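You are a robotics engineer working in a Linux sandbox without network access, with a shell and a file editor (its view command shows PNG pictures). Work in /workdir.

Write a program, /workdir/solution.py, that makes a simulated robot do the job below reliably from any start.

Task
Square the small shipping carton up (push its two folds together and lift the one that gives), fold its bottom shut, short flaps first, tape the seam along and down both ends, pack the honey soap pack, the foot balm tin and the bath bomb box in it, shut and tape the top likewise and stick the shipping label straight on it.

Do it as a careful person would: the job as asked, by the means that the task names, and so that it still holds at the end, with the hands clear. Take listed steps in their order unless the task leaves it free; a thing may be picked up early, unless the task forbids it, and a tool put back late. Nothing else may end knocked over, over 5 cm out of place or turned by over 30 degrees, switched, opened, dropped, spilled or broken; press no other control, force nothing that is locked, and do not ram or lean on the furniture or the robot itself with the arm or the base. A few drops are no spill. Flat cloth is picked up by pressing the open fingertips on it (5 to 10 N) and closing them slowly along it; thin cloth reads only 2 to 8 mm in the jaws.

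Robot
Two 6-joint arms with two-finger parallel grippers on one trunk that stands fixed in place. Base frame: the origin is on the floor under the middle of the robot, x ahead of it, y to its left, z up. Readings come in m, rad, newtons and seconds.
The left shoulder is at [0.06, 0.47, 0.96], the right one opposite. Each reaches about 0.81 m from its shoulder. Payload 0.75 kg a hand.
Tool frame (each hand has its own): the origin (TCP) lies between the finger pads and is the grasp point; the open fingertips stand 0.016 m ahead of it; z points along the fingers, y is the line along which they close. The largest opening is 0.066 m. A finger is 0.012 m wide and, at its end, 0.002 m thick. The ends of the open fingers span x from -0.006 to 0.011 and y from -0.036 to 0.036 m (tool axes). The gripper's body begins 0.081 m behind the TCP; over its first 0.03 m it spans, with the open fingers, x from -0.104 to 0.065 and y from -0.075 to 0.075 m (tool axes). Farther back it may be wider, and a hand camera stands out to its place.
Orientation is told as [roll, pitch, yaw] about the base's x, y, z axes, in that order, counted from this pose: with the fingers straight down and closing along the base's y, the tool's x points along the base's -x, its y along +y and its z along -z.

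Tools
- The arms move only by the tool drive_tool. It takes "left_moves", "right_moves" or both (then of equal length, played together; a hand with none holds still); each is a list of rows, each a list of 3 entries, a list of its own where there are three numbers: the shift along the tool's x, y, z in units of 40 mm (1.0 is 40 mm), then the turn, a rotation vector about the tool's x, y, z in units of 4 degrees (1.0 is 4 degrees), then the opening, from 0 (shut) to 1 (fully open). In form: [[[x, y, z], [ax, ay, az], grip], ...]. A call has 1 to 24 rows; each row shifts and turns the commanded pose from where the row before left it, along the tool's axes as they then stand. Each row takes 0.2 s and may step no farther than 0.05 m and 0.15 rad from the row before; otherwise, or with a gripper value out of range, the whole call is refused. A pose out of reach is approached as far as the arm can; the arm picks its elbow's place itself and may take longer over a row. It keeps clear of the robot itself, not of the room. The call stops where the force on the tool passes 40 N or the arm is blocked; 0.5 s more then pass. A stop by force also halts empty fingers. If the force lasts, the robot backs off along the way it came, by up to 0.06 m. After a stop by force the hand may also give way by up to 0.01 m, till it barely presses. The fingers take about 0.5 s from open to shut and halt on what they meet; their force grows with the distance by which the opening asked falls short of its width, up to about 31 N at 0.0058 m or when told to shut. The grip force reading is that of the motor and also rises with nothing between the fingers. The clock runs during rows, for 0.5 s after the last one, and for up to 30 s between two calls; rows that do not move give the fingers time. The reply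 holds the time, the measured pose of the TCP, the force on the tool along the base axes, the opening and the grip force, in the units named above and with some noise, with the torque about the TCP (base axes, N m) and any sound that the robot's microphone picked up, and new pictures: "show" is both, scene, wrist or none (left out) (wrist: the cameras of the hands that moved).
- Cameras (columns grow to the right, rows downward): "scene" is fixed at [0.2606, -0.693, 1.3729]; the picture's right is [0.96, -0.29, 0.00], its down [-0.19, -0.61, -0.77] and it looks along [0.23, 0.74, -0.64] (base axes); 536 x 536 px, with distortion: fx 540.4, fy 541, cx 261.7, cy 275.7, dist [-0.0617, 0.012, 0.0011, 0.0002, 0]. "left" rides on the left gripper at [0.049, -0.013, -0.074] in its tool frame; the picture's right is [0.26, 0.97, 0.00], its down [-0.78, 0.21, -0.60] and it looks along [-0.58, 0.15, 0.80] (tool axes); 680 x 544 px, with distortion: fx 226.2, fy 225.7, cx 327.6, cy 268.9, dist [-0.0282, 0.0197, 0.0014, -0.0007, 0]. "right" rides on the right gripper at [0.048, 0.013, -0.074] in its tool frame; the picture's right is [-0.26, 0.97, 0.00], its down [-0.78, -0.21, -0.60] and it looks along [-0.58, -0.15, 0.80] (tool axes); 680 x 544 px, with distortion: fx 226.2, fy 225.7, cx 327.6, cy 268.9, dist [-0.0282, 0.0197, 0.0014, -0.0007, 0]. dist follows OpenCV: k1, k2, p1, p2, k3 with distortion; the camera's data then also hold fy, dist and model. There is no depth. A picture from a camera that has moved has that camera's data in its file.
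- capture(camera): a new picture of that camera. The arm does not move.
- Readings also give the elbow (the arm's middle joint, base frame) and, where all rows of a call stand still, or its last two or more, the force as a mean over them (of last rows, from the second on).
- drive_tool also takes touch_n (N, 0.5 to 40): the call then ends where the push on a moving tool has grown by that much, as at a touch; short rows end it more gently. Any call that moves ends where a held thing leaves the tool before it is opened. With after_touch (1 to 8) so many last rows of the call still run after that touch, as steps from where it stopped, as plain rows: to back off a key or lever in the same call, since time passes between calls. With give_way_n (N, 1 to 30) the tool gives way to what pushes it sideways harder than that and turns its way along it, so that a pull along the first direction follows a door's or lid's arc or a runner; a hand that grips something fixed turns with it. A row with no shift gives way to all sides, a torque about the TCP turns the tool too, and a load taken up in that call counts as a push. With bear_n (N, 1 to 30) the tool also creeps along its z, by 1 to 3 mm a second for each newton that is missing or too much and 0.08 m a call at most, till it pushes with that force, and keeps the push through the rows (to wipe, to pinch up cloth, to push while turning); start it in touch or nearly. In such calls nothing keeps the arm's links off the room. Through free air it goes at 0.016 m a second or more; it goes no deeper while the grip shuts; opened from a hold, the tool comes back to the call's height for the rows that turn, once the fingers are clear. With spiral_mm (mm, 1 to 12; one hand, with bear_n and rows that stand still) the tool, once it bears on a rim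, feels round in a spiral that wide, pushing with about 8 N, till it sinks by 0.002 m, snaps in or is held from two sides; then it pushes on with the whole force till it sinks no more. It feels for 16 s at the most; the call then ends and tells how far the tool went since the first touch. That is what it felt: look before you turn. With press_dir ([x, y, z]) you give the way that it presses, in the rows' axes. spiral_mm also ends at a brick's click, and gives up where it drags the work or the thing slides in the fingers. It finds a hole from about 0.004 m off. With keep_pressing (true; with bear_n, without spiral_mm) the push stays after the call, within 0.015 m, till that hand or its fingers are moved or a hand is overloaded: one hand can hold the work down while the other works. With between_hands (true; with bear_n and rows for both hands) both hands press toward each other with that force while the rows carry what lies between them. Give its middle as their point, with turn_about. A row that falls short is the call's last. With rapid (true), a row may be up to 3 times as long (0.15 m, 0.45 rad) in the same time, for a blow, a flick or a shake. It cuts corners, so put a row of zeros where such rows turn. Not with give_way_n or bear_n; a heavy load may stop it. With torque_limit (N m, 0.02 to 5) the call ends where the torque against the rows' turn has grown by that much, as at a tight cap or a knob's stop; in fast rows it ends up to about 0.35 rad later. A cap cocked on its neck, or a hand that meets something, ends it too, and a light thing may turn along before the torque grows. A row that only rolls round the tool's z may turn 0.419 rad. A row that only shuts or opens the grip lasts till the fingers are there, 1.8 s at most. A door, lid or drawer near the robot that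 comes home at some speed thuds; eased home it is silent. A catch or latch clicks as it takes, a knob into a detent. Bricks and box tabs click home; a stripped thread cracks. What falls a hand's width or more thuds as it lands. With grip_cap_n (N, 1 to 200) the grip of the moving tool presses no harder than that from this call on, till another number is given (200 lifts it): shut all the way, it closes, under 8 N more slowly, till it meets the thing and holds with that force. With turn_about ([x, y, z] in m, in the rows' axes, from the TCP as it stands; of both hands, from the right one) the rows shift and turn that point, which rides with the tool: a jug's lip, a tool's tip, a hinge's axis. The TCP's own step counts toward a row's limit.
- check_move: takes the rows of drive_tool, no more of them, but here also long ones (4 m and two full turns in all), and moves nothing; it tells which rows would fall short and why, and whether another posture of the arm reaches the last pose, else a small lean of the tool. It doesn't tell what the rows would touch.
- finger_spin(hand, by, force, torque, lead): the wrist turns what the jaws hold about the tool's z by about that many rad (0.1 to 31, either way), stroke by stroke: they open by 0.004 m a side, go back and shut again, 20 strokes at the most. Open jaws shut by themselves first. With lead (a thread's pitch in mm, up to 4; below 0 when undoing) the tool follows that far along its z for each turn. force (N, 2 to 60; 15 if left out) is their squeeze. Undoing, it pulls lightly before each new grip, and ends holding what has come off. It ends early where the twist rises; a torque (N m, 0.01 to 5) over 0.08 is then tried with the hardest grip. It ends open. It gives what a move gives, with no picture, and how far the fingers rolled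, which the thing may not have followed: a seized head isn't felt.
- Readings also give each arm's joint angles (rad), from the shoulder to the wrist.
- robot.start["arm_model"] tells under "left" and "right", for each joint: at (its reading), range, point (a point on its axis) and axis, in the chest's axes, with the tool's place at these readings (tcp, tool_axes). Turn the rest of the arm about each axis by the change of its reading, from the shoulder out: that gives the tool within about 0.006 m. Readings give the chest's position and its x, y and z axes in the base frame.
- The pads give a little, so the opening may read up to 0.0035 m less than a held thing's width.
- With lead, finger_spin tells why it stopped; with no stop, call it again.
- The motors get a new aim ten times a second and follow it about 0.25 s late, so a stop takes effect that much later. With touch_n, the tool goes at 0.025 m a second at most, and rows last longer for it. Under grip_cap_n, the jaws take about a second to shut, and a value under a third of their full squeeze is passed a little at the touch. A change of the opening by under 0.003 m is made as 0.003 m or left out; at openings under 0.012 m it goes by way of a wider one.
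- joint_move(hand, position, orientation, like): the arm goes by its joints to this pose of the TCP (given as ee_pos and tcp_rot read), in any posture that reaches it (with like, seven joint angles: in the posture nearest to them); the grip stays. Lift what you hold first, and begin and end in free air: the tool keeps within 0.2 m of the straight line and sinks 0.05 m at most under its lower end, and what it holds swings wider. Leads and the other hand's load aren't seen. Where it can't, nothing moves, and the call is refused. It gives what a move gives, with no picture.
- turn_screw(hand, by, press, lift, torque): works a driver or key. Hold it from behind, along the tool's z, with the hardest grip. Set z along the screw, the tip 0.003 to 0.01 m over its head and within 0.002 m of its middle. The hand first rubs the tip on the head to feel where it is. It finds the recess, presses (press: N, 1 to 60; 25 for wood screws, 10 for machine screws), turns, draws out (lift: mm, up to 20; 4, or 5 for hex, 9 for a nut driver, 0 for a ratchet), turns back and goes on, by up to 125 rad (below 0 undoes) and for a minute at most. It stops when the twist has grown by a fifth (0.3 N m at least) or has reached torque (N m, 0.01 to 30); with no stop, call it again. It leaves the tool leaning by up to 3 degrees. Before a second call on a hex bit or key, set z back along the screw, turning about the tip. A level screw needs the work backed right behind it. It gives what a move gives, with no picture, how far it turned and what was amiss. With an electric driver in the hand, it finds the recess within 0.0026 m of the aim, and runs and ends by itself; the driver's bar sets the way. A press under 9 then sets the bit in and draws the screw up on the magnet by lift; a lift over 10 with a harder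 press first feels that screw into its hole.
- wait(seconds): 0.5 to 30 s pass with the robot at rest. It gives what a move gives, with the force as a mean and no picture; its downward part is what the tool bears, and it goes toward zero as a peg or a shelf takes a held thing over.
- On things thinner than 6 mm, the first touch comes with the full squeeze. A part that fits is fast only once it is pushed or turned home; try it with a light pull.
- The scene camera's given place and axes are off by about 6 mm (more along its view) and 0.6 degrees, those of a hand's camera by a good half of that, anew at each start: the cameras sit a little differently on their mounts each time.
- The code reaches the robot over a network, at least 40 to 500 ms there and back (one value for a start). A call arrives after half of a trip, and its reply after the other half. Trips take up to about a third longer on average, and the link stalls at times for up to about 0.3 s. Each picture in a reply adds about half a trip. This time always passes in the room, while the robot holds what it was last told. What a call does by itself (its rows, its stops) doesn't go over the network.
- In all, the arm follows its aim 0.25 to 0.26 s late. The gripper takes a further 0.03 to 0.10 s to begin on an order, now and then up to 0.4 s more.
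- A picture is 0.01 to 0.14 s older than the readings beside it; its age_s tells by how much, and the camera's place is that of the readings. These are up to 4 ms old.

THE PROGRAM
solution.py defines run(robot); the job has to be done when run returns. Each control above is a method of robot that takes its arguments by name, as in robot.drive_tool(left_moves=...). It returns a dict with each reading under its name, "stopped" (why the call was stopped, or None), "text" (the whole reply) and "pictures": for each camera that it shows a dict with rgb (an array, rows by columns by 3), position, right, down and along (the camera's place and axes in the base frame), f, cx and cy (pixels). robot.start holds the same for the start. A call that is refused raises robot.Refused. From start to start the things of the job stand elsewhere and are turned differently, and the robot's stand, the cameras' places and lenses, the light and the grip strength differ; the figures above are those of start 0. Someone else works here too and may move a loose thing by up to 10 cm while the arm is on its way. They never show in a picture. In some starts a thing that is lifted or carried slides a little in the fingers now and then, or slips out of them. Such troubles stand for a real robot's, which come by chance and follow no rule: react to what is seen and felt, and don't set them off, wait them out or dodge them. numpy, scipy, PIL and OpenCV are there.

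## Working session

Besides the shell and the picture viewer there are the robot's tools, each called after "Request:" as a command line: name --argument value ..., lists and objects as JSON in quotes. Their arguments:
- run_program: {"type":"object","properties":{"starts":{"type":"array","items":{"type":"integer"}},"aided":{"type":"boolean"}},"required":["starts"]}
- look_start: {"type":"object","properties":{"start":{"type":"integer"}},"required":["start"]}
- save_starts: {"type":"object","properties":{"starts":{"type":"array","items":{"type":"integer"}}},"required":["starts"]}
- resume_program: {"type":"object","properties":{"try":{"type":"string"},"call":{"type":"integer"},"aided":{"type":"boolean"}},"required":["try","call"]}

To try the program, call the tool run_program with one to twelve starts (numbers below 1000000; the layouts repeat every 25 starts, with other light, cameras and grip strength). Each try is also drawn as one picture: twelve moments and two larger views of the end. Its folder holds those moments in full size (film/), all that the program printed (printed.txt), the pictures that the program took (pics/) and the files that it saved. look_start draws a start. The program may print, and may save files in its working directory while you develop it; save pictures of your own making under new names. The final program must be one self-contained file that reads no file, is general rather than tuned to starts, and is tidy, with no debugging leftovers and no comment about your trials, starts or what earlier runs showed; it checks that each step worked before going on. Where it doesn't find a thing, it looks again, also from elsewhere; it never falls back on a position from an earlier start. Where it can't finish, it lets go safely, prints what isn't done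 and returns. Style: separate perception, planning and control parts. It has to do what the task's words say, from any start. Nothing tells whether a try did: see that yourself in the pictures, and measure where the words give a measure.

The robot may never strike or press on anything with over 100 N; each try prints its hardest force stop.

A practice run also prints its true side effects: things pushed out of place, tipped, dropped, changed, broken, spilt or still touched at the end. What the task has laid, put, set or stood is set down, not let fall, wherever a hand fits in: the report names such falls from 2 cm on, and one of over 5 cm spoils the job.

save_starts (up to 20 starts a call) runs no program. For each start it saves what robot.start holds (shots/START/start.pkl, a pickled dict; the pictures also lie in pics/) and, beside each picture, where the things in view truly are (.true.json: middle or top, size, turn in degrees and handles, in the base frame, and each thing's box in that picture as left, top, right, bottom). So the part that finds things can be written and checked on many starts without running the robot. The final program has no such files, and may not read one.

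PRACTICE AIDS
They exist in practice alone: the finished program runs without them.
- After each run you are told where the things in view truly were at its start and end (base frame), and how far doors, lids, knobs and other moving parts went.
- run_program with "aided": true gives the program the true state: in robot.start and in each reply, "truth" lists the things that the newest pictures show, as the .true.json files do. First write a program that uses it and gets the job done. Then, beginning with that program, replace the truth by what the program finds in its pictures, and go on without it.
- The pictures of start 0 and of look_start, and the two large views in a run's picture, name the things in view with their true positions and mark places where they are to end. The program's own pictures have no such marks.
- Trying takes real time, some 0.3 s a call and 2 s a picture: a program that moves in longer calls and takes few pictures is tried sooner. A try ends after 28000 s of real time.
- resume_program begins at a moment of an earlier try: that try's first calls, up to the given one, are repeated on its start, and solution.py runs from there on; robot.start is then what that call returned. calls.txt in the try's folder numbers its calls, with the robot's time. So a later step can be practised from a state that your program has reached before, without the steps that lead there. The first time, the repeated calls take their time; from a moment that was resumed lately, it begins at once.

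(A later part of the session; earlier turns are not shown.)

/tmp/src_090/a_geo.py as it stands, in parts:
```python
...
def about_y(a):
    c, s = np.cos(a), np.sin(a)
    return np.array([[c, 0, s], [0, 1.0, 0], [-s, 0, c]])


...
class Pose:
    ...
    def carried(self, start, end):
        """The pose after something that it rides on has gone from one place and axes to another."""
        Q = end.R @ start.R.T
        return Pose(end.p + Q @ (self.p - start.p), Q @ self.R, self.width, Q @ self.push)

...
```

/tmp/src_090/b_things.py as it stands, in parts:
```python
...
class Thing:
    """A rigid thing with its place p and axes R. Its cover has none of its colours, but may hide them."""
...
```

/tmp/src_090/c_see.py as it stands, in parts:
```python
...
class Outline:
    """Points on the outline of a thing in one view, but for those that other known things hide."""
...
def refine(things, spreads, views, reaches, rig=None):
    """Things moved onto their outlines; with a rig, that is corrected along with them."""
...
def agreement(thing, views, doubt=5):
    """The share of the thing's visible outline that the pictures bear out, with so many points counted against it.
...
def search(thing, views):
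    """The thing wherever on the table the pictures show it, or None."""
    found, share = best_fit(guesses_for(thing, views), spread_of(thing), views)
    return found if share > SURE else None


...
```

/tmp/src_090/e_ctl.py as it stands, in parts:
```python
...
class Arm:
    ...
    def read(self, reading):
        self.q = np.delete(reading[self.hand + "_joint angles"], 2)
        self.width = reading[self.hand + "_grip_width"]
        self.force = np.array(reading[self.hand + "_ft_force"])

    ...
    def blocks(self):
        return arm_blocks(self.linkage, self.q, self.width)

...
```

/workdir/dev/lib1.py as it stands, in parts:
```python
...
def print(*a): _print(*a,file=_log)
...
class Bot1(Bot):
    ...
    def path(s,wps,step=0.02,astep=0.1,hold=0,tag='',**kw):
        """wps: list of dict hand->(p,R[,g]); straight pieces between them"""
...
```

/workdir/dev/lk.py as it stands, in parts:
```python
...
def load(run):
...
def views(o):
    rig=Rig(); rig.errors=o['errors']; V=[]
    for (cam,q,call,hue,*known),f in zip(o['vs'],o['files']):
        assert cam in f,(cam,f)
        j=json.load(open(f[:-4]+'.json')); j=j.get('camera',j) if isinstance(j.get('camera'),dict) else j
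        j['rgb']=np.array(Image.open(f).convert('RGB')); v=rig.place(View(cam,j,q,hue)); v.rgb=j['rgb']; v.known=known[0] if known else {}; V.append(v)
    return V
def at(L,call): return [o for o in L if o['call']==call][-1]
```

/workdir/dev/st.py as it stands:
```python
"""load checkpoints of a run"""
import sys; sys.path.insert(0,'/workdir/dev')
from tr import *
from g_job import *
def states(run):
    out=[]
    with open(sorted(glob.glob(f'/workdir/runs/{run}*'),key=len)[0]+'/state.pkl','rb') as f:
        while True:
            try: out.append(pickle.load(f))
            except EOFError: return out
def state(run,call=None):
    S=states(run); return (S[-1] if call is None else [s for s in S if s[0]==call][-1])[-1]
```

View /tmp/a.png

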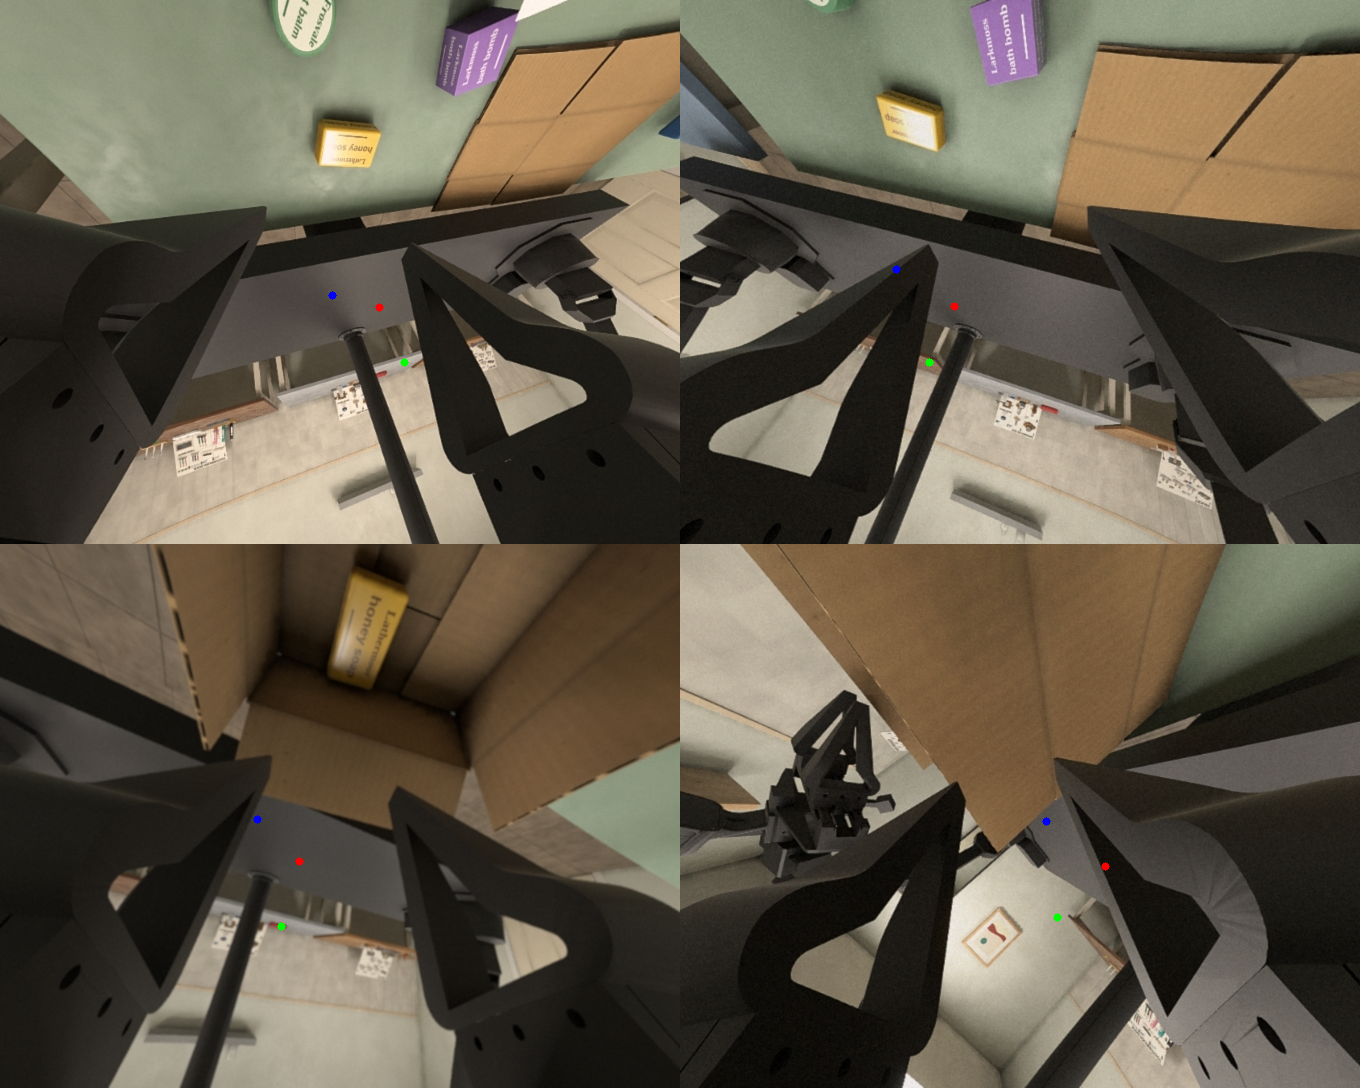

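```bash
cd /workdir && export OMP_NUM_THREADS=1 && python3 - <<'E'
import re,glob
for f in sorted(glob.glob('runs/090_*/log.txt')+glob.glob('runs/087_*/log.txt')):
    L=open(f).read().split('\n'); legs=[i for i,l in enumerate(L) if 'roller in hand' in l]
    for n,i in enumerate(legs):
        p=L[i-1]; nxt=[l for l in L[i+1:i+9] if 'roll_end' in l or 'tape:247' in l or 'tape:2' in l][:1]
        m=re.search(r'press \[(\S+) (\S+) (\S+)\]',p)
        if not m: continue
        v=[int(x) for x in m.groups()]
        kind='near' if v[0]>2 else 'far' if v[0]<-4 else 'top'
        if kind!='top' : print(f[5:16],kind,L[i].split('hand')[1],'found %d'%((v[0]**2+v[1]**2)**.5),re.search(r'a\S+ w\S+ F.*',p).group(),'|',re.search(r'lag.*',nxt[0]).group() if nxt else '', '|', L[i+1].split('gun')[-1][-42:]) if kind=='near' or '33' in f or '48' in f else None
E
ls runs/090_start26/pics | grep "^120[0-9]\|^121[0-9]\|^131" | tr '\n' ' '; sed -n 240,292p runs/090_start48/log.txt | cut -c1-170 | grep -v "lift_gun\|grasp"
```

```text
087_start11 near  [144 31 141] found 26 a1.7 w22.2 F[-6 9 -2] | lag[-1 -1 1] a1.1 w22.6 F[-5 2 -2] | 48 1034] -40 err[2 -4 5] yaw -40.0 tilt 90
087_start11 near  [139 30 143] found 20 a1.7 w22.2 F[-5 8 -3] | lag[-2 -1 -1] a1.3 w22.2 F[-4 4 -1] |  24 958] -46 err[1 -4 5] yaw -46.0 tilt 90
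087_start16 near  [140 31 143] found 26 a1.8 w23.5 F[-4 9 -1] | lag[-5 0 -3] a1.5 w24.0 F[-4 3 -0] | 45 1035] -41 err[3 2 11] yaw -42.0 tilt 91
087_start16 near  [144 32 141] found 33 a2.1 w23.5 F[-5 8 -3] | lag[-1 -1 -3] a1.8 w24.0 F[-6 4 -1] | 102 962] -29 err[8 5 12] yaw -34.0 tilt 93
087_start17 near  [140 31 141] found 22 a1.6 w22.6 F[-5 9 -3] | lag[-1 -1 -0] a1.0 w22.9 F[-4 3 -2] |  57 1034] -41 err[6 3 6] yaw -42.0 tilt 90
087_start17 near  [176 33 91] found 21 a2.1 w22.3 F[-6 7 -4] | lag[-2 -1 -3] a1.6 w22.6 F[-5 3 -1] |  110 962] -31 err[5 2 2] yaw -32.0 tilt 90
087_start17 near  [178 33 84] found 19 a1.6 w22.0 F[-6 6 -3] | lag[-2 1 1] a1.3 w22.3 F[-5 0 -2] |  113 961] -32 err[5 0 2] yaw -31.0 tilt 91
087_start17 near  [145 32 140] found 22 a1.9 w22.3 F[-6 8 -4] | lag[-2 -1 -1] a1.5 w22.6 F[-4 3 -1] |  114 960] -32 err[4 3 6] yaw -32.0 tilt 91
087_start17 near  [141 32 141] found 18 a1.9 w22.0 F[-4 8 -4] | lag[-2 0 -1] a1.4 w22.3 F[-6 3 -1] |  117 959] -32 err[6 4 4] yaw -34.0 tilt 90
087_start17 near  [137 32 147] found 21 a1.7 w22.3 F[-7 8 -4] | lag[-2 -1 -1] a1.3 w22.3 F[-6 4 -1] |  113 960] -31 err[7 3 5] yaw -34.0 tilt 89
087_start17 near  [160 32 116] found 20 a1.8 w22.3 F[-6 7 -4] | lag[-2 -0 -2] a1.6 w22.3 F[-5 2 -1] |  110 961] -30 err[5 2 5] yaw -31.0 tilt 91
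087_start17 near  [137 31 146] found 22 a2.0 w22.3 F[-5 8 -3] | lag[-2 -0 -1] a1.4 w22.9 F[-5 4 -2] |  116 960] -31 err[6 3 6] yaw -34.0 tilt 89
087_start19 near  [142 31 142] found 28 a1.8 w23.2 F[-4 8 -2] | lag[-4 0 -1] a1.7 w23.2 F[-6 4 -1] | 72 1034] -31 err[4 -1 7] yaw -33.0 tilt 91
087_start19 near  [144 31 142] found 27 a1.8 w23.2 F[-5 7 -4] | lag[-3 -0 -2] a1.8 w23.2 F[-6 3 -1] |  59 959] -33 err[5 -2 7] yaw -35.0 tilt 91
087_start3/ near  [143 34 144] found 22 a1.5 w22.4 F[-5 9 -2] | lag[-2 1 -1] a1.5 w22.4 F[-4 5 -2] | 49 1034] -41 err[5 -2 3] yaw -41.0 tilt 90
087_start3/ near  [144 34 144] found 23 a1.8 w22.4 F[-5 8 -4] | lag[-3 0 -1] a1.6 w22.4 F[-5 4 -2] | 107 959] -32 err[5 -3 3] yaw -33.0 tilt 90
087_start6/ near  [146 32 142] found 23 a1.7 w22.2 F[-4 8 -3] | lag[-3 -1 -1] a1.4 w22.6 F[-4 4 -2] |  46 1033] -39 err[2 1 5] yaw -41.0 tilt 90
087_start6/ near  [139 32 148] found 20 a1.6 w22.2 F[-5 6 -4] | lag[-2 0 -1] a1.6 w22.2 F[-5 1 -2] | 102 959] -29 err[-1 1 5] yaw -30.0 tilt 90
090_start25 near  [173 34 97] found 15 a1.8 w21.8 F[-4 6 -4] | lag[-1 -1 -1] a1.7 w22.1 F[-6 4 -2] | 8 1030] -40 err[-4 -1 2] yaw -40.0 tilt 90
090_start25 near  [167 34 111] found 17 a1.9 w22.1 F[-4 9 -2] | lag[-5 -1 -4] a2.0 w22.4 F[-6 3 -2] | 26 964] -33 err[-8 -0 7] yaw -31.0 tilt 93
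090_start26 near  [171 34 103] found 16 a1.8 w21.9 F[-5 7 -3] | lag[-2 -0 -2] a1.5 w22.1 F[-6 4 -1] | 32 1032] -38 err[5 -1 1] yaw -39.0 tilt 90
090_start26 near  [172 34 106] found 15 a1.6 w21.6 F[-4 7 -3] | lag[17 -13 -31] a4.9 w23.0 F[-10 7 12] | 92 960] -31 err[4 -1 -0] yaw -31.0 tilt 90
090_start26 near  [178 34 84] found 15 a1.9 w21.6 F[-5 7 -4] | lag[18 -14 -33] a5.2 w23.0 F[-10 9 12] | 98 961] -32 err[1 -1 -0] yaw -31.0 tilt 91
090_start26 near  [182 34 77] found 16 a1.5 w21.6 F[-3 6 -4] | lag[18 -12 -31] a5.1 w22.7 F[-10 6 11] | 01 959] -33 err[2 -1 -1] yaw -32.0 tilt 90
090_start26 near  [174 34 99] found 15 a1.7 w21.9 F[-5 8 -3] | lag[16 -12 -33] a4.9 w22.7 F[-10 8 12] | 15 960] -36 err[2 -0 -1] yaw -35.0 tilt 91
090_start26 near  [179 33 89] found 18 a2.0 w21.9 F[-5 8 -3] | lag[17 -12 -35] a4.8 w22.7 F[-10 9 11] | 118 963] -36 err[2 -2 2] yaw -36.0 tilt 91
090_start27 near  [140 31 141] found 21 a1.6 w22.4 F[-5 8 -2] | lag[-4 -0 -2] a1.3 w22.6 F[-5 3 -2] | 56 1033] -38 err[0 -1 5] yaw -39.0 tilt 90
090_start27 near  [139 31 147] found 25 a1.9 w22.6 F[-6 8 -3] | lag[-3 -0 -1] a1.4 w23.0 F[-5 3 -2] | 110 960] -31 err[1 -1 6] yaw -31.0 tilt 90
090_start29 near  [140 30 143] found 17 a1.6 w22.4 F[-4 8 -3] | lag[-4 -0 -1] a1.5 w22.7 F[-5 4 -0] | 37 1032] -41 err[4 -5 7] yaw -41.0 tilt 90
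090_start29 near  [159 28 119] found 26 a2.0 w23.1 F[-5 7 -3] | lag[-5 1 -1] a2.0 w23.4 F[-5 3 -1] | 62 959] -33 err[6 -5 10] yaw -33.0 tilt 93
090_start32 near  [143 34 145] found 23 a1.6 w22.4 F[-4 8 -3] | lag[-1 1 1] a1.3 w22.4 F[-5 4 -1] |  48 1031] -37 err[4 1 4] yaw -38.0 tilt 90
090_start32 near  [142 33 145] found 21 a1.6 w22.0 F[-5 7 -3] | lag[-3 -0 -0] a1.3 w22.0 F[-5 3 -1] |  87 955] -31 err[5 -1 0] yaw -33.0 tilt 90
090_start33 far  [152 31 129] found 35 a1.9 w22.7 F[8 -1 -3] | lag[2 -3 1] a1.8 w22.7 F[-0 -3 -5] | -176 986] 143 err[-1 1 1] yaw 88.0 tilt 93
090_start33 near  [152 31 129] found 35 a2.9 w21.7 F[-1 6 -5] | lag[-28 11 -1] a3.3 w21.7 F[0 -2 -2] | 31 1029] -39 err[-1 6 6] yaw -39.0 tilt 89
090_start34 near  [142 32 142] found 20 a1.7 w22.7 F[-4 8 -2] | lag[-4 1 -2] a1.4 w23.1 F[-5 4 -1] | 41 1033] -43 err[7 -4 5] yaw -44.0 tilt 90
090_start34 near  [143 31 141] found 20 a1.4 w22.6 F[-4 8 -4] | lag[-5 2 2] a1.3 w23.1 F[-4 1 -2] |  73 959] -36 err[7 -3 5] yaw -37.0 tilt 91
090_start37 near  [144 31 140] found 22 a1.8 w22.5 F[-5 7 -2] | lag[-4 0 -0] a1.4 w23.0 F[-4 4 -2] | 47 1033] -36 err[-2 3 6] yaw -39.0 tilt 90
090_start37 near  [143 32 138] found 21 a1.9 w22.5 F[-5 8 -3] | lag[-4 0 -1] a1.6 w23.0 F[-6 2 -1] | 107 960] -29 err[-6 3 6] yaw -31.0 tilt 91
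090_start43 near  [143 31 139] found 27 a1.6 w23.2 F[-3 8 -3] | lag[-2 1 -1] a1.5 w23.6 F[-4 4 -2] | 29 1033] -40 err[2 2 11] yaw -42.0 tilt 92
090_start43 near  [144 31 141] found 29 a1.6 w23.6 F[-5 8 -4] | lag[-3 0 -0] a1.3 w23.6 F[-5 4 0] | 44 956] -42 err[-1 -1 9] yaw -43.0 tilt 91
090_start45 near  [137 33 147] found 21 a1.5 w22.6 F[-4 8 -3] | lag[-2 0 -1] a1.5 w22.6 F[-4 5 -0] | 39 1033] -42 err[8 -2 6] yaw -42.0 tilt 90
090_start45 near  [141 34 141] found 18 a1.8 w22.2 F[-4 8 -4] | lag[-3 -0 -1] a1.4 w22.6 F[-5 4 -2] |  78 959] -37 err[7 -2 3] yaw -38.0 tilt 91
090_start48 far  [143 32 139] found 22 a1.8 w22.4 F[6 -3 -4] | lag[3 -5 -0] a1.7 w22.7 F[3 -2 -6] | 85] 138 err[-11 -13 -3] yaw -162.0 tilt 81
090_start48 near  [143 32 139] found 29 a1.5 w23.8 F[-4 6 -4] | lag[-7 1 2] a1.5 w23.8 F[-2 2 -2] | 1031] -45 err[-11 -20 9] yaw -52.0 tilt 84
090_start48 far  [142 32 142] found 21 a1.7 w22.4 F[6 -2 -4] | lag[3 -5 -0] a1.8 w22.7 F[1 -2 -5] | 76 987] 137 err[1 -1 -3] yaw 138.0 tilt 90
090_start48 near  [142 32 142] found 27 a1.6 w23.4 F[-4 8 -3] | lag[-4 -0 -3] a1.3 w23.4 F[-5 5 -1] | -9 1035] -44 err[3 -3 8] yaw -44.0 tilt 91
090_start48 far  [146 32 141] found 24 a1.9 w22.4 F[5 -2 -4] | lag[2 -4 -0] a1.6 w22.7 F[2 -1 -7] | 5 912] 132 err[-0 -1 -4] yaw 128.0 tilt 91
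090_start48 near  [146 32 141] found 24 a1.5 w22.7 F[-3 6 -2] | lag[-4 1 -1] a1.5 w23.4 F[-3 5 -1] | -17 959] -48 err[3 -4 6] yaw -49.0 tilt 91
1200_scene.json 1200_scene.png 1201_left.json 1201_left.png 1202_right.json 1202_right.png 1206_scene.json 1206_scene.png 1207_left.json 1207_left.png 1208_right.json 1208_right.png 1215_scene.json 1215_scene.png 1216_left.json 1216_left.png 1217_right.json 1217_right.png 1310_scene.json 1310_scene.png 1311_left.json 1311_left.png 1312_right.json 1312_right.png 1319_scene.json 1319_scene.png == 6 tape the seam of the bottom #838 t1345 cpu452
  confirm #845 t1354 tape gun [440 -573 769] 8 err[5 0 -0] yaw 8.0 tilt 0 agree 0.77 0s
  ready for fetch_gun #848 right room 12 
  gun_in_view #864 t1380 tape gun [461 -314 1115] 154 err[-7 -16 -2] yaw -162.0 tilt 80 agree 0.34 3s
  confirm #870 t1387 carton [336 -152 864] az-43.7 [91 51 53 100 110] err[1 -1 -2]~1 true fold 90.6 [53 53 97 95] [1 2 ? 0] yaw -44.0 tilt 90 agree 0.83 0s
  ready for tape #873 left room 12 
    tape:239 #874 L[281 -102 950] lag[2 2 -18] a1.6 w30.8 F[-1 1 6]
    press [0 0 3] #876 L[282 -101 935] lag[0 1 -0] a0.3 w30.4 F[0 -2 15]
  locate #880 t1398 carton [337 -151 864] az-43.7 [89 90 90 90 90] err[2 -0 -2]~2 true fold 89.6 [91 91 97 96] [1 2 ? 0] yaw -43.0 tilt 90 agree 0.92 1s
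    set_roller:218 #881 R[489 -288 1044] lag[-0 1 -0] a0.5 w21.7 F[-1 0 -4]
    press [-16 16 0] #886 R[471 -268 1045] lag[1 -3 -1] a1.8 w22.4 F[6 -3 -4]
    roller in hand [143 32 139]
         [2 -0 -2]~2 true fold 89.6 [91 91 97 96] [1 ? ? 0] yaw -43.0 tilt 90 tape gun [474 -279 985] 138 err[-11 -13 -3] yaw -162.0 tilt 81
    roll_end:229 #888 R[470 -267 1104] lag[3 -5 -0] a1.7 w22.7 F[3 -2 -6]
      heard rip, rip #889 roller[109 -1 -33]
    roll_end:229 #890 R[467 -263 1103] lag[5 -9 1] a2.0 w23.1 F[2 -1 -6]
    set_roller:218 #891 R[449 -250 1128] lag[1 1 2] a0.4 w21.7 F[3 0 -3]
      heard snap, rip #892 roller[99 -3 15]
    press [0 0 -2] #893 R[448 -249 1126] lag[2 -0 1] a0.3 w21.7 F[1 1 2]
    roller in hand [143 32 139]
         [2 -0 -2]~1 true fold 89.6 [91 91 97 96] [1 ? ? 0] yaw -43.0 tilt 90 tape gun [453 -263 1067] 139 err[-9 -16 0] yaw -166.0 tilt 82
      heard rip, rip #895 roller[56 0 14]
    tape:247 #895 R[406 -208 1130] lag[-1 2 0] a0.7 w21.7 F[2 1 5]
    tape:249 #896 L[267 -83 1012] lag[-1 -0 -3] a0.2 w66.1 F[1 -4 1]
    tape:251 #904 L[385 -93 914] lag[-2 -2 -1] a0.5 w45.1 F[-0 2 4]
    press [0 0 -1] #906 L[384 -94 912] lag[-1 -2 0] a0.5 w46.5 F[-1 4 13]
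      heard rip, rip #907 roller[-1 2 14]
    tape:254 #907 R[344 -146 1133] lag[-3 1 0] a0.4 w21.7 F[0 -2 4]
      heard rip #908 roller[-48 0 14]
    tape:254 #908 R[304 -109 1133] lag[-4 3 0] a0.6 w21.7 F[-0 -2 3]
      heard rip, rip #909 roller[-99 1 15]
    tape:254 #909 R[267 -74 1133] lag[-3 2 -0] a0.5 w21.7 F[0 -2 4]
    set_roller:218 #910 R[132 53 1042] lag[2 -1 4] a1.0 w21.7 F[1 -4 -5]
    press [21 -20 -0] #915 R[161 30 1048] lag[-6 2 -2] a1.5 w23.8 F[-4 6 -4]
    roller in hand [143 32 139]
         [3 -1 -2]~1 true fold 89.6 [90 91 97 96] [? ? 0 0] yaw -44.0 tilt 90 tape gun [198 -15 1031] -45 err[-11 -20 9] yaw -52.0 tilt 84
    roll_end:229 #917 R[162 31 985] lag[-7 1 2] a1.5 w23.8 F[-2 2 -2]
    roll_end:229 #919 R[168 31 985] lag[-13 1 2] a1.7 w24.5 F[-4 3 -1]
      heard snap #920 roller[-193 -1 37]
    tape:256 #920 R[201 -12 1156] lag[2 -0 3] a0.4 w22.0 F[-1 1 -6]
    tape:257 #921 L[397 -81 954] lag[1 -1 -1] a0.2 w45.1 F[-1 -0 -2]
== 7 put the gun back and check the seam of the bottom #921 t1477 cpu458
    put_back:211 #927 R[391 -599 898] lag[-2 1 -6] a0.9 w22.0 F[-1 1 1]
    put_back:213 #928 R[397 -602 780] lag[-7 4 -15] a2.3 w22.0 F[-6 2 28]
    let_go:201 #929 R[390 -599 766] lag[-1 1 -0] a0.8 w45.8 F[1 -0 -0]
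    put_back:216 #930 R[390 -600 873] lag[-1 2 -2] a0.5 w45.8 F[0 1 -1]
  confirm #934 t1494 tape gun [446 -578 769] 7 err[5 -0 -0] yaw 7.0 tilt 0 agree 0.86 0s
  locate #943 t1505 carton [336 -149 865] az-43.1 [90 90 90 90 90] err[2 -2 -1]~1 true fold 89.6 [90 91 97 96] [1 1 0 0] yaw -43.0 tilt 90 agree 0.83 1s
  untaped 1.00
```

```bash
cd /workdir && export OMP_NUM_THREADS=1 && cat dev/lk.py && grep -n "IN_JAWS\b" -A2 src/c_see.py | head -8 && grep -n "^def refine" -A42 src/c_see.py && grep -n "^def agreement" -A16 src/c_see.py && sed -n 222,243p src/b_things.py && sed -n 1,9p runs/090_start33/log.txt | cut -c1-150 | grep gun; sed -n 60,231p src/e_ctl.py
```

```text
"""looks of a run: load(run) -> list of dict(name,call,args,views(),truth,result)"""
import sys; sys.path.insert(0,'/workdir/dev')
from st import *
from PIL import Image
import os,re
def load(run):
    d=sorted(glob.glob(f'/workdir/runs/{run}*'),key=len)[0]+'/'; out=[]
    with open(d+'looks.pkl','rb') as f:
        while True:
            try: name,n,args,vs,errors,T,r=pickle.load(f)
            except EOFError: break
            out.append(dict(name=name,call=n,args=args,vs=vs,errors=errors,truth=T,result=r,dir=d))
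    order=sorted({v[2] for o in out for v in o['vs']})
    files=sorted(glob.glob(d+'pics/*.png'),key=lambda p:int(os.path.basename(p).split('_')[0]))
    caps=[int(l.split()[0]) for l in open(d+'calls.txt') if l.split()[-1]=='capture']
    files=files[-len(caps):] if len(files)>=len(caps) else files
    m=dict(zip(caps[-len(files):],files))
    for o in out: o['files']=[m.get(v[2]) for v in o['vs']]
    return out
def views(o):
    rig=Rig(); rig.errors=o['errors']; V=[]
    for (cam,q,call,hue,*known),f in zip(o['vs'],o['files']):
        assert cam in f,(cam,f)
        j=json.load(open(f[:-4]+'.json')); j=j.get('camera',j) if isinstance(j.get('camera'),dict) else j
        j['rgb']=np.array(Image.open(f).convert('RGB')); v=rig.place(View(cam,j,q,hue)); v.rgb=j['rgb']; v.known=known[0] if known else {}; V.append(v)
    return V
def at(L,call): return [o for o in L if o['call']==call][-1]
15:IN_JAWS = np.array([0.003, 0.001, 0.003, 0.05 * DEG, 5 * DEG, 0.05 * DEG])
16-PIXEL_NOISE = 2.0
17-ANYHOW = np.array([0.04] * 3 + [30 * DEG] * 3)
--
392:    found = max((refine([guess], [IN_JAWS], views, (14, 10, 7, 5, 3))[0] for guess in guesses),
393-                key=lambda one: agreement(one, views))
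394-    if agreement(found, views) < 0.25:
209:def refine(things, spreads, views, reaches, rig=None):
210-    """Things moved onto their outlines; with a rig, that is corrected along with them."""
211-    starts = np.cumsum([0] + [len(spread) for spread in spreads])
212-    firmness = np.concatenate(list(spreads) + ([rig.SPREAD] if rig else [])) ** -2.0
213-    total = np.concatenate([np.zeros(starts[-1])] + ([rig.errors] if rig else []))
214-    for reach in reaches:
215-        slopes, misses = [np.zeros((0, len(total)))], [np.zeros(0)]
216-        for thing, first, last in zip(things, starts, starts[1:]):
217-            blocks = thing.blocks()
218-            changes = np.array([thing.moved(step).blocks() - blocks for step in 1e-4 * np.eye(last - first)]) / 1e-4
219-            for view in views:
220-                outline = Outline(view, thing, blocks)
221-                outline.match(reach)
222-                points = outline.points(blocks)
223-                misses.append(outline.miss(points))
224-                rise = (outline.miss(points + 1e-4 * np.eye(3)[:, None]) - misses[-1]).T / 1e-4
225-                slopes.append(np.zeros((len(points), len(total))))
226-                slopes[-1][:, first:last] = (outline.points(changes) * rise).sum(2).T
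227-                if rig:
228-                    slopes[-1][:, starts[-1]:] = -rise @ view.shifts.T - np.cross(points - view.position, rise) @ view.turns.T
229-        slopes, misses, step = np.concatenate(slopes), np.concatenate(misses), np.zeros(len(total))
230-        noise = max(PIXEL_NOISE, reach / 2)
231-        for _ in range(5):
232-            weighted = slopes.T / (1 + ((misses + slopes @ step) / (0.3 * reach)) ** 2) / noise ** 2
233-            step = -np.linalg.solve(weighted @ slopes + np.diag(firmness), weighted @ misses + firmness * total)
234-        total += step
235-        things = [thing.moved(step[first:last]) for thing, first, last in zip(things, starts, starts[1:])]
236-        if rig:
237-            rig.errors = total[starts[-1]:].copy()
238-            for view in views:
239-                rig.place(view)
240-    return things
241-
242-
243-def agreement(thing, views, doubt=5):
244-    """The share of the thing's visible outline that the pictures bear out, with so many points counted against it.
245-
246-    A picture counts the less, the smaller it shows the thing.
247-    """
248-    blocks, found, wanted = thing.blocks(), 0, 0
249-    for view in views:
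250-        outline = Outline(view, thing, blocks)
251-        weight = min(1.0, view.focal[0] / np.linalg.norm(thing.middle - view.position) / FULL_DETAIL) ** 2
243:def agreement(thing, views, doubt=5):
244-    """The share of the thing's visible outline that the pictures bear out, with so many points counted against it.
245-
246-    A picture counts the less, the smaller it shows the thing.
247-    """
248-    blocks, found, wanted = thing.blocks(), 0, 0
249-    for view in views:
250-        outline = Outline(view, thing, blocks)
251-        weight = min(1.0, view.focal[0] / np.linalg.norm(thing.middle - view.position) / FULL_DETAIL) ** 2
252-        if len(outline.pixels):
253-            if thing.colours != LABEL.colours:
254-                outline.keep(sample(view.dark, outline.beside([-3.0, 0.0, 3.0])).max(1) < 0.5)
255-            wanted += weight * len(outline.pixels)
256-            outline.match(3)
257-            found += weight * (np.abs(outline.miss(outline.points(blocks))) < 2.5).sum()
258-    return found / (wanted + doubt)
259-
SOAP = Thing("honey soap pack", ("yellow",), [box((-39, 39), (-24, 24), (-14, 13))], 180)
BOMB = Thing("bath bomb box", ("purple",), [box((-26, 26), (-26, 26), (-21, 21))], 90)
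TIN = Thing("foot balm tin", ("green", "white"), drum(0, 0, 26.5, (-15.5, 15.5)), 0)
GOODS = (SOAP, TIN, BOMB)
GOODS_NAMES = [good.name for good in GOODS]

# The label's x runs from its free end into the feeder.
LABEL = Thing("label", ("white",), [box((-57, 57), (-38, 38), (-0.1, 0.1))], 180)
LABEL_LEVEL = TABLE + 0.075
FEEDER = Thing("feeder", (), [box((-33, 85), (-60, 60), (-75, 0)), box((-57, 57), (-38, 38), (-1, 1))])

HANDLE = box((-295, -168), (22, 42), (-14, 14))
STRIP = block(np.array([-0.036, 0.0385, 0.0]), 0.056 * heading(120), 0.0005 * heading(30), 0.024 * Z)
ROLL = Thing("tape gun", ("tape",), drum(0, 0, 52.5, (-24, 24)), 0)
ROLL_IN_GUN = np.array([-0.107, 0.059, 0.0])
SIDE_PLATE = [box((-186, -72), (5, 81), (-29, -26)), box((-72, -45), (3, 66), (-29, -26))]
GUN = Gun("tape gun", ("blue", "tape"), [HANDLE, *(ROLL.shape + ROLL_IN_GUN)], cover=SIDE_PLATE)
BARE_HANDLE = Thing("tape gun", ("blue",), [HANDLE - HANDLE.mean(0)], 180)
HUB = [part + ROLL_IN_GUN for z in ((-25, -24), (24, 25)) for part in drum(0, 0, 37, z)]
BLUE_OF_GUN = Gun(GUN.name, ("blue",), [HANDLE, *HUB], cover=[*SIDE_PLATE, *(drum(0, 0, 50, (-21, 21)) + ROLL_IN_GUN)])
GUN_FROM_AHEAD = Gun(GUN.name, GUN.colours, [*GUN.shape, STRIP, *drum(0, 0, 12, (-24, 24))])
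GUN_BULK = np.array([HANDLE, box((-55, 12), (-12, 30), (-29, 29)), box((-175, -55), (-5, 112), (-29, 26))])
   tape gun [618 -620 769] 4
    def blocks(self):
        return arm_blocks(self.linkage, self.q, self.width)

    def give(self, way):
        """How far the hand yields along a direction to each newton."""
        points, lines, p, _ = self.linkage.chain(self.aim)
        return (joint_torques(points, lines, way, p) ** 2 / STIFFNESS).sum()

    def command(self):
        """The pose to command so that the arm comes to rest at its aim and pushes as asked, and its joint angles."""
        points, lines, p, R = self.linkage.chain(self.aim)
        masses = (points[2], points[3], p - 0.11 * R[:, 2])
        own = sum(joint_torques(points, lines, -w * Z, at) * (np.arange(6) < n)
                  for w, at, n in zip(LINK_WEIGHTS, masses, (2, 3, 6)))
        outer = joint_torques(points, lines, -self.pose.push, p)
        if self.load is not None:
            outer += joint_torques(points, lines, -self.load[0] * Z, p + R @ self.load[1])
        friction = FRICTION + FRICTION_PER_LOAD * np.abs(own + outer)
        q = self.aim - SAG_PER_LOAD * own - outer / STIFFNESS + self.sense * friction + self.trim
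        return self.drawing.forward(q), q

    def advance(self, pose, q):
        step = q - self.aim
        self.sense = np.clip(self.sense + step / (0.15 * DEG), -1, 1)
        self.trim = self.trim * np.exp(-np.abs(step[:3]).sum() / 0.5)
        self.aim, self.pose = q, pose

    def row(self, pose):
        """Advance the aim to a nearby pose; the drive_tool row that does so."""
        q = self.linkage.nearest(pose, self.aim)
        if q is None or np.abs(q - self.aim).max() > 1.2:
            raise Failed(f"the {self.hand} hand cannot reach {pose.p.round(3)}")
        self.advance(pose, q)
        wanted, sent = self.command()[0], self.sent
        shift, twist = (wanted.p - sent.p) @ sent.R, turn_vector(sent.R.T @ wanted.R)
        f = min(1.0, 0.049 / (np.linalg.norm(shift) + 1e-9), 0.148 / (np.linalg.norm(twist) + 1e-9))
        self.sent = Pose(sent.p + sent.R @ shift * f, sent.R @ turn(twist * f))
        return [(shift * f / 0.04).tolist(), (twist * f / DEG / 4).tolist(), float(np.clip(pose.width / OPEN, 0, 1))]

    def correct(self):
        """Shift the command by what the joints lack; whether any did."""
        lack = self.aim - self.q
        off = np.abs(lack) > SETTLED
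        self.trim = self.trim + lack * off * np.where(lack * self.sense < 0, 0.6, 1.0)
        self.sense = np.where(off, np.sign(lack), self.sense)
        return off.any()


class Control:
    """Moves the two hands through poses."""

    def __init__(self, robot):
        self.robot = robot
        self.arm = {hand: Arm(hand, robot.start) for hand in HANDS}
        self.rips = 0

    def take(self, reading, hands):
        for arm in self.arm.values():
            arm.read(reading)
        self.rips += str(reading.get("heard")).count("rip")
        trouble = reading["stopped"] or "".join(re.findall(".*out of reach.*", reading["text"]))
        if trouble:
            for hand in hands:
                self.arm[hand].rest_here(self.arm[hand].pose.width)
            raise Failed("a move was stopped: " + trouble)

    def follow(self, step=0.02, angle=0.1, hold=0, **ways):
        """Take the hands through equally many poses in straight pieces, and stay for so many rows."""
        paths = {hand: [self.arm[hand].pose] for hand in ways}
        for poses in zip(*(way if isinstance(way, list) else [way] for way in ways.values())):
            pieces = [(path, path[-1], pose) for path, pose in zip(paths.values(), poses)]
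            count = max(1, *(int(np.ceil(size - 1e-6)) for _, a, b in pieces for size in (
                (np.linalg.norm(b.p - a.p) + GIVE * np.linalg.norm(b.push - a.push)) / step,
                np.linalg.norm(turn_vector(a.R.T @ b.R)) / angle)))
            for path, a, b in pieces:
                path += [a.toward(b, (i + 1) / count) for i in range(count)]
        self.drive({hand: path[1:] + hold * path[-1:] for hand, path in paths.items()})

    def drive(self, paths):
        """Send a row for each pose. Where a call ends because card has passed from between open fingers, go on."""
        before = {hand: copy.copy(self.arm[hand]) for hand in paths}
        try:
            rows = {hand: [self.arm[hand].row(pose) for pose in path] for hand, path in paths.items()}
        except Failed:
            for hand, arm in before.items():
                vars(self.arm[hand]).update(vars(arm))
            raise
        for first in range(0, max(map(len, rows.values())), ROWS_PER_CALL):
            reading = self.robot.drive_tool(**{hand + "_moves": moves[first:first + ROWS_PER_CALL] for hand, moves in rows.items()})
            try:
                self.take(reading, paths)
            except Failed as failure:
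                left = re.search(r"row (\d+) \((left|right) hand\): " + SLIPPED, str(failure))
                if not left or left[2] not in paths or paths[left[2]][first + int(left[1]) - 1].width == 0:
                    raise
                return self.drive({hand: path[first + int(left[1]):] or path[-1:] for hand, path in paths.items()})

    def steer(self, way, **ways):
        """Follow poses against a resistance along a direction, and push more or less so that the hands keep to them.

        If a hand is held up, they go back the way they came.
        """
        before = np.array([self.arm[hand].lag @ way for hand in ways])
        extra = np.zeros(len(ways))
        for done, poses in enumerate(zip(*ways.values())):
            for _ in range(2):
                self.follow(step=0.008, hold=1, **{hand: pose.but(push=pose.push + more * way)
                                                   for hand, pose, more in zip(ways, poses, extra)})
                late = [self.arm[hand].lag @ way for hand in ways] - before
                extra = np.clip(extra + 0.8 * late / [self.arm[hand].give(way) for hand in ways], -5, 5)
                if np.abs(late).max() < 0.004:
                    break
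            if any(abs(self.arm[hand].lag[2]) > 0.018 for hand in ways):
                self.follow(step=0.012, **{hand: [pose.but(push=(0, 0, 0)) for pose in ways[hand][done::-1]] for hand in ways})
                raise Failed("a hand has met something on its way")

    def grip(self, **widths):
        self.follow(hold=3, **{hand: self.arm[hand].pose.but(width=width) for hand, width in widths.items()})

    def settle(self, *hands):
        """In free air, work off what sag and friction have left."""
        for _ in range(2):
            late = {hand: self.arm[hand].pose for hand in hands if self.arm[hand].correct()}
            if late:
                self.follow(hold=1, **late)

    def press(self, way_on=0.015, **pushes):
        """Go on along each added push until the hand bears on something with it, by way_on at most; how far each went."""
        starts = {hand: self.arm[hand].pose for hand in pushes}
        gone = dict.fromkeys(pushes, 0.0)
        for _ in range(5):
            self.follow(step=0.008, hold=1, **{hand: starts[hand].but(gone[hand] * unit(push), push=starts[hand].push + push)
                                               for hand, push in pushes.items()})
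            wanted = {hand: min(gone[hand] - self.arm[hand].lag @ unit(push), way_on) for hand, push in pushes.items()}
            if all(abs(wanted[hand] - gone[hand]) < 0.001 for hand in pushes):
                break
            gone = wanted
        return {hand: self.arm[hand].pose.p - starts[hand].p for hand in pushes}

    def wait(self, seconds):
        self.take(self.robot.wait(seconds=seconds), ())

    def swing(self, hand, q):
        """Go by the joints, through free air; this also tells the robot's command afresh. If it refuses, go by rows."""
        arm = self.arm[hand]
        before = copy.copy(arm)
        arm.trim = np.zeros(6)
        arm.advance(arm.linkage.forward(q).but(width=arm.pose.width), q)
        arm.sent, command = arm.command()
        try:
            reading = self.robot.joint_move(
                hand=hand, position=arm.sent.p.tolist(), like=np.insert(command, 2, 0.0).tolist(),
                orientation=Rotation.from_matrix(arm.sent.R @ FINGERS_DOWN).as_euler("xyz").tolist())
        except self.robot.Refused:
            vars(arm).update(vars(before))
            self.glide(hand, q)
        else:
            arm.known = True
            self.take(reading, [hand])

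    def glide(self, hand, q):
        arm = self.arm[hand]
        postures = np.linspace(arm.aim, q, 2 + int(np.abs(q - arm.aim).max() / 0.07))[1:]
        self.follow(step=0.03, hold=2, **{hand: [arm.linkage.forward(one).but(width=arm.pose.width) for one in postures]})
        if np.abs(arm.q - q).max() > 0.3:
            arm.rest_here(arm.pose.width)
            raise Failed(f"the {hand} arm has taken another posture than planned")

    def picture(self, camera):
        """A new picture, and the joint readings of the arm that carries its camera."""
        picture = self.robot.capture(camera=camera)["pictures"][camera]
        return picture, self.arm[camera].q.copy() if camera in HANDS else None
```

```bash
cd /workdir && export OMP_NUM_THREADS=1 && cat > /tmp/giv.py <<'E'
import sys; sys.path.insert(0,'/workdir/dev')
from lk import *
import cv2
rows=[]
for run,call in (('090_start48',864),('090_start33',664),('090_start48',968)):
    o=at(load(run),call); V=views(o); gun,hand=o['args']; r=o['result']; T=o['truth']['blue tape gun']
    print(run,call,T['centre'],T['yaw'],T['tilt'])
    hanging=Thing(gun.name,gun.colours,gun.blocks()); hanging.step_axes=hand.R
    for a in range(-28,29,7):
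        f=refine([hanging.at(hand.p,hand.R@about_y(a*DEG))],[IN_JAWS],V,(14,10,7,5,3))[0]
        g=gun.carried(ORIGIN,f); gh=g.carried(hand,ORIGIN)
        print(a,(gh.p*1e3).round(),'hang %.0f'%np.degrees(np.arctan2(gh.R[0,0],gh.R[2,0])),'err',((g.p+g.R@[-.1415,.0505,0]-T['centre'])*1e3).round(),'agree %.2f'%agreement(f,V),[round(agreement(f,[v]),2) for v in V])
    ims=[]
    for v in V:
        im=v.rgb[...,::-1].copy()
        ol=Outline(v,r.carried(ORIGIN,hand),r.carried(ORIGIN,hand).blocks())
        for p in ol.pixels: cv2.circle(im,(int(p[0]),int(p[1])),1,(0,255,0),-1)
        ims.append(cv2.resize(im,(500,420)))
    rows.append(np.hstack(ims))
cv2.imwrite('/tmp/a.png',np.vstack(rows))
E
python3 /tmp/giv.py
```

```text
090_start48 864 [0.468, -0.298, 1.117] -162.0 80
-28 [ 53.  30. 197.] hang 13 err [16.  5. -3.] agree 0.04 [np.float64(0.03), np.float64(0.02), np.float64(0.11)]
-21 [ 85.  32. 184.] hang 23 err [ 8. -0. -4.] agree 0.07 [np.float64(0.06), np.float64(0.03), np.float64(0.16)]
-14 [115.  31. 164.] hang 33 err [  1. -10.  -3.] agree 0.14 [np.float64(0.12), np.float64(0.13), np.float64(0.19)]
-7 [142.  32. 140.] hang 44 err [ -7. -16.  -2.] agree 0.34 [np.float64(0.52), np.float64(0.21), np.float64(0.39)]
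0 [143.  32. 139.] hang 44 err [ -7. -16.  -2.] agree 0.34 [np.float64(0.51), np.float64(0.22), np.float64(0.36)]
7 [147.  32. 136.] hang 46 err [ -8. -17.  -3.] agree 0.33 [np.float64(0.23), np.float64(0.32), np.float64(0.42)]
14 [177.  32.  91.] hang 64 err [-14. -24.   1.] agree 0.17 [np.float64(0.02), np.float64(0.16), np.float64(0.34)]
21 [180.  32.  83.] hang 65 err [-17. -27.   3.] agree 0.15 [np.float64(0.04), np.float64(0.14), np.float64(0.33)]
28 [189.  32.  60.] hang 71 err [-23. -34.   8.] agree 0.14 [np.float64(0.05), np.float64(0.09), np.float64(0.4)]
090_start33 664 [0.559, -0.222, 1.116] 158.0 89
-28 [ 43.  31. 197.] hang 10 err [29. 31. -1.] agree 0.02 [np.float64(0.0), np.float64(0.03), np.float64(0.0)]
-21 [ 80.  31. 182.] hang 21 err [21. 20. -2.] agree 0.04 [0.0, np.float64(0.03), np.float64(0.04)]
-14 [ 97.  31. 175.] hang 27 err [19. 17. -4.] agree 0.09 [0.0, np.float64(0.05), np.float64(0.19)]
-7 [147.  31. 132.] hang 44 err [ 4. -2. -1.] agree 0.46 [0.0, np.float64(0.48), np.float64(0.35)]
0 [149.  31. 130.] hang 45 err [ 4. -3. -1.] agree 0.47 [0.0, np.float64(0.47), np.float64(0.39)]
7 [150.  31. 130.] hang 46 err [ 4. -3. -2.] agree 0.42 [0.0, np.float64(0.39), np.float64(0.45)]
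14 [152.  31. 129.] hang 46 err [ 4. -3. -2.] agree 0.48 [0.0, np.float64(0.47), np.float64(0.48)]
21 [176.  32. 106.] hang 57 err [-2. -8. -6.] agree 0.23 [0.0, np.float64(0.19), np.float64(0.33)]
28 [187.  32.  81.] hang 64 err [ -5. -14.  -1.] agree 0.16 [np.float64(0.0), np.float64(0.14), np.float64(0.21)]
090_start48 968 [0.457, -0.308, 1.112] 113.0 93
-28 [ 89.  31. 179.] hang 24 err [21. 13. -0.] agree 0.07 [np.float64(0.06), np.float64(0.04), np.float64(0.17)]
-21 [ 91.  31. 177.] hang 26 err [22. 13.  1.] agree 0.08 [np.float64(0.06), np.float64(0.06), np.float64(0.17)]
-14 [142.  32. 142.] hang 41 err [ 5. -3. -3.] agree 0.57 [np.float64(0.72), np.float64(0.52), np.float64(0.31)]
-7 [143.  32. 141.] hang 42 err [ 4. -3. -2.] agree 0.56 [np.float64(0.68), np.float64(0.54), np.float64(0.29)]
0 [143.  32. 141.] hang 42 err [ 5. -3. -3.] agree 0.56 [np.float64(0.69), np.float64(0.52), np.float64(0.3)]
7 [144.  32. 141.] hang 42 err [ 4. -3. -3.] agree 0.56 [np.float64(0.69), np.float64(0.51), np.float64(0.36)]
14 [170.  32. 113.] hang 54 err [ -1. -10.  -3.] agree 0.16 [np.float64(0.01), np.float64(0.21), np.float64(0.27)]
21 [173.  32. 110.] hang 56 err [ -1. -10.  -3.] agree 0.15 [np.float64(0.0), np.float64(0.2), np.float64(0.25)]
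28 [184.  32.  87.] hang 63 err [ -5. -14.   1.] agree 0.13 [np.float64(0.01), np.float64(0.17), np.float64(0.21)]
```

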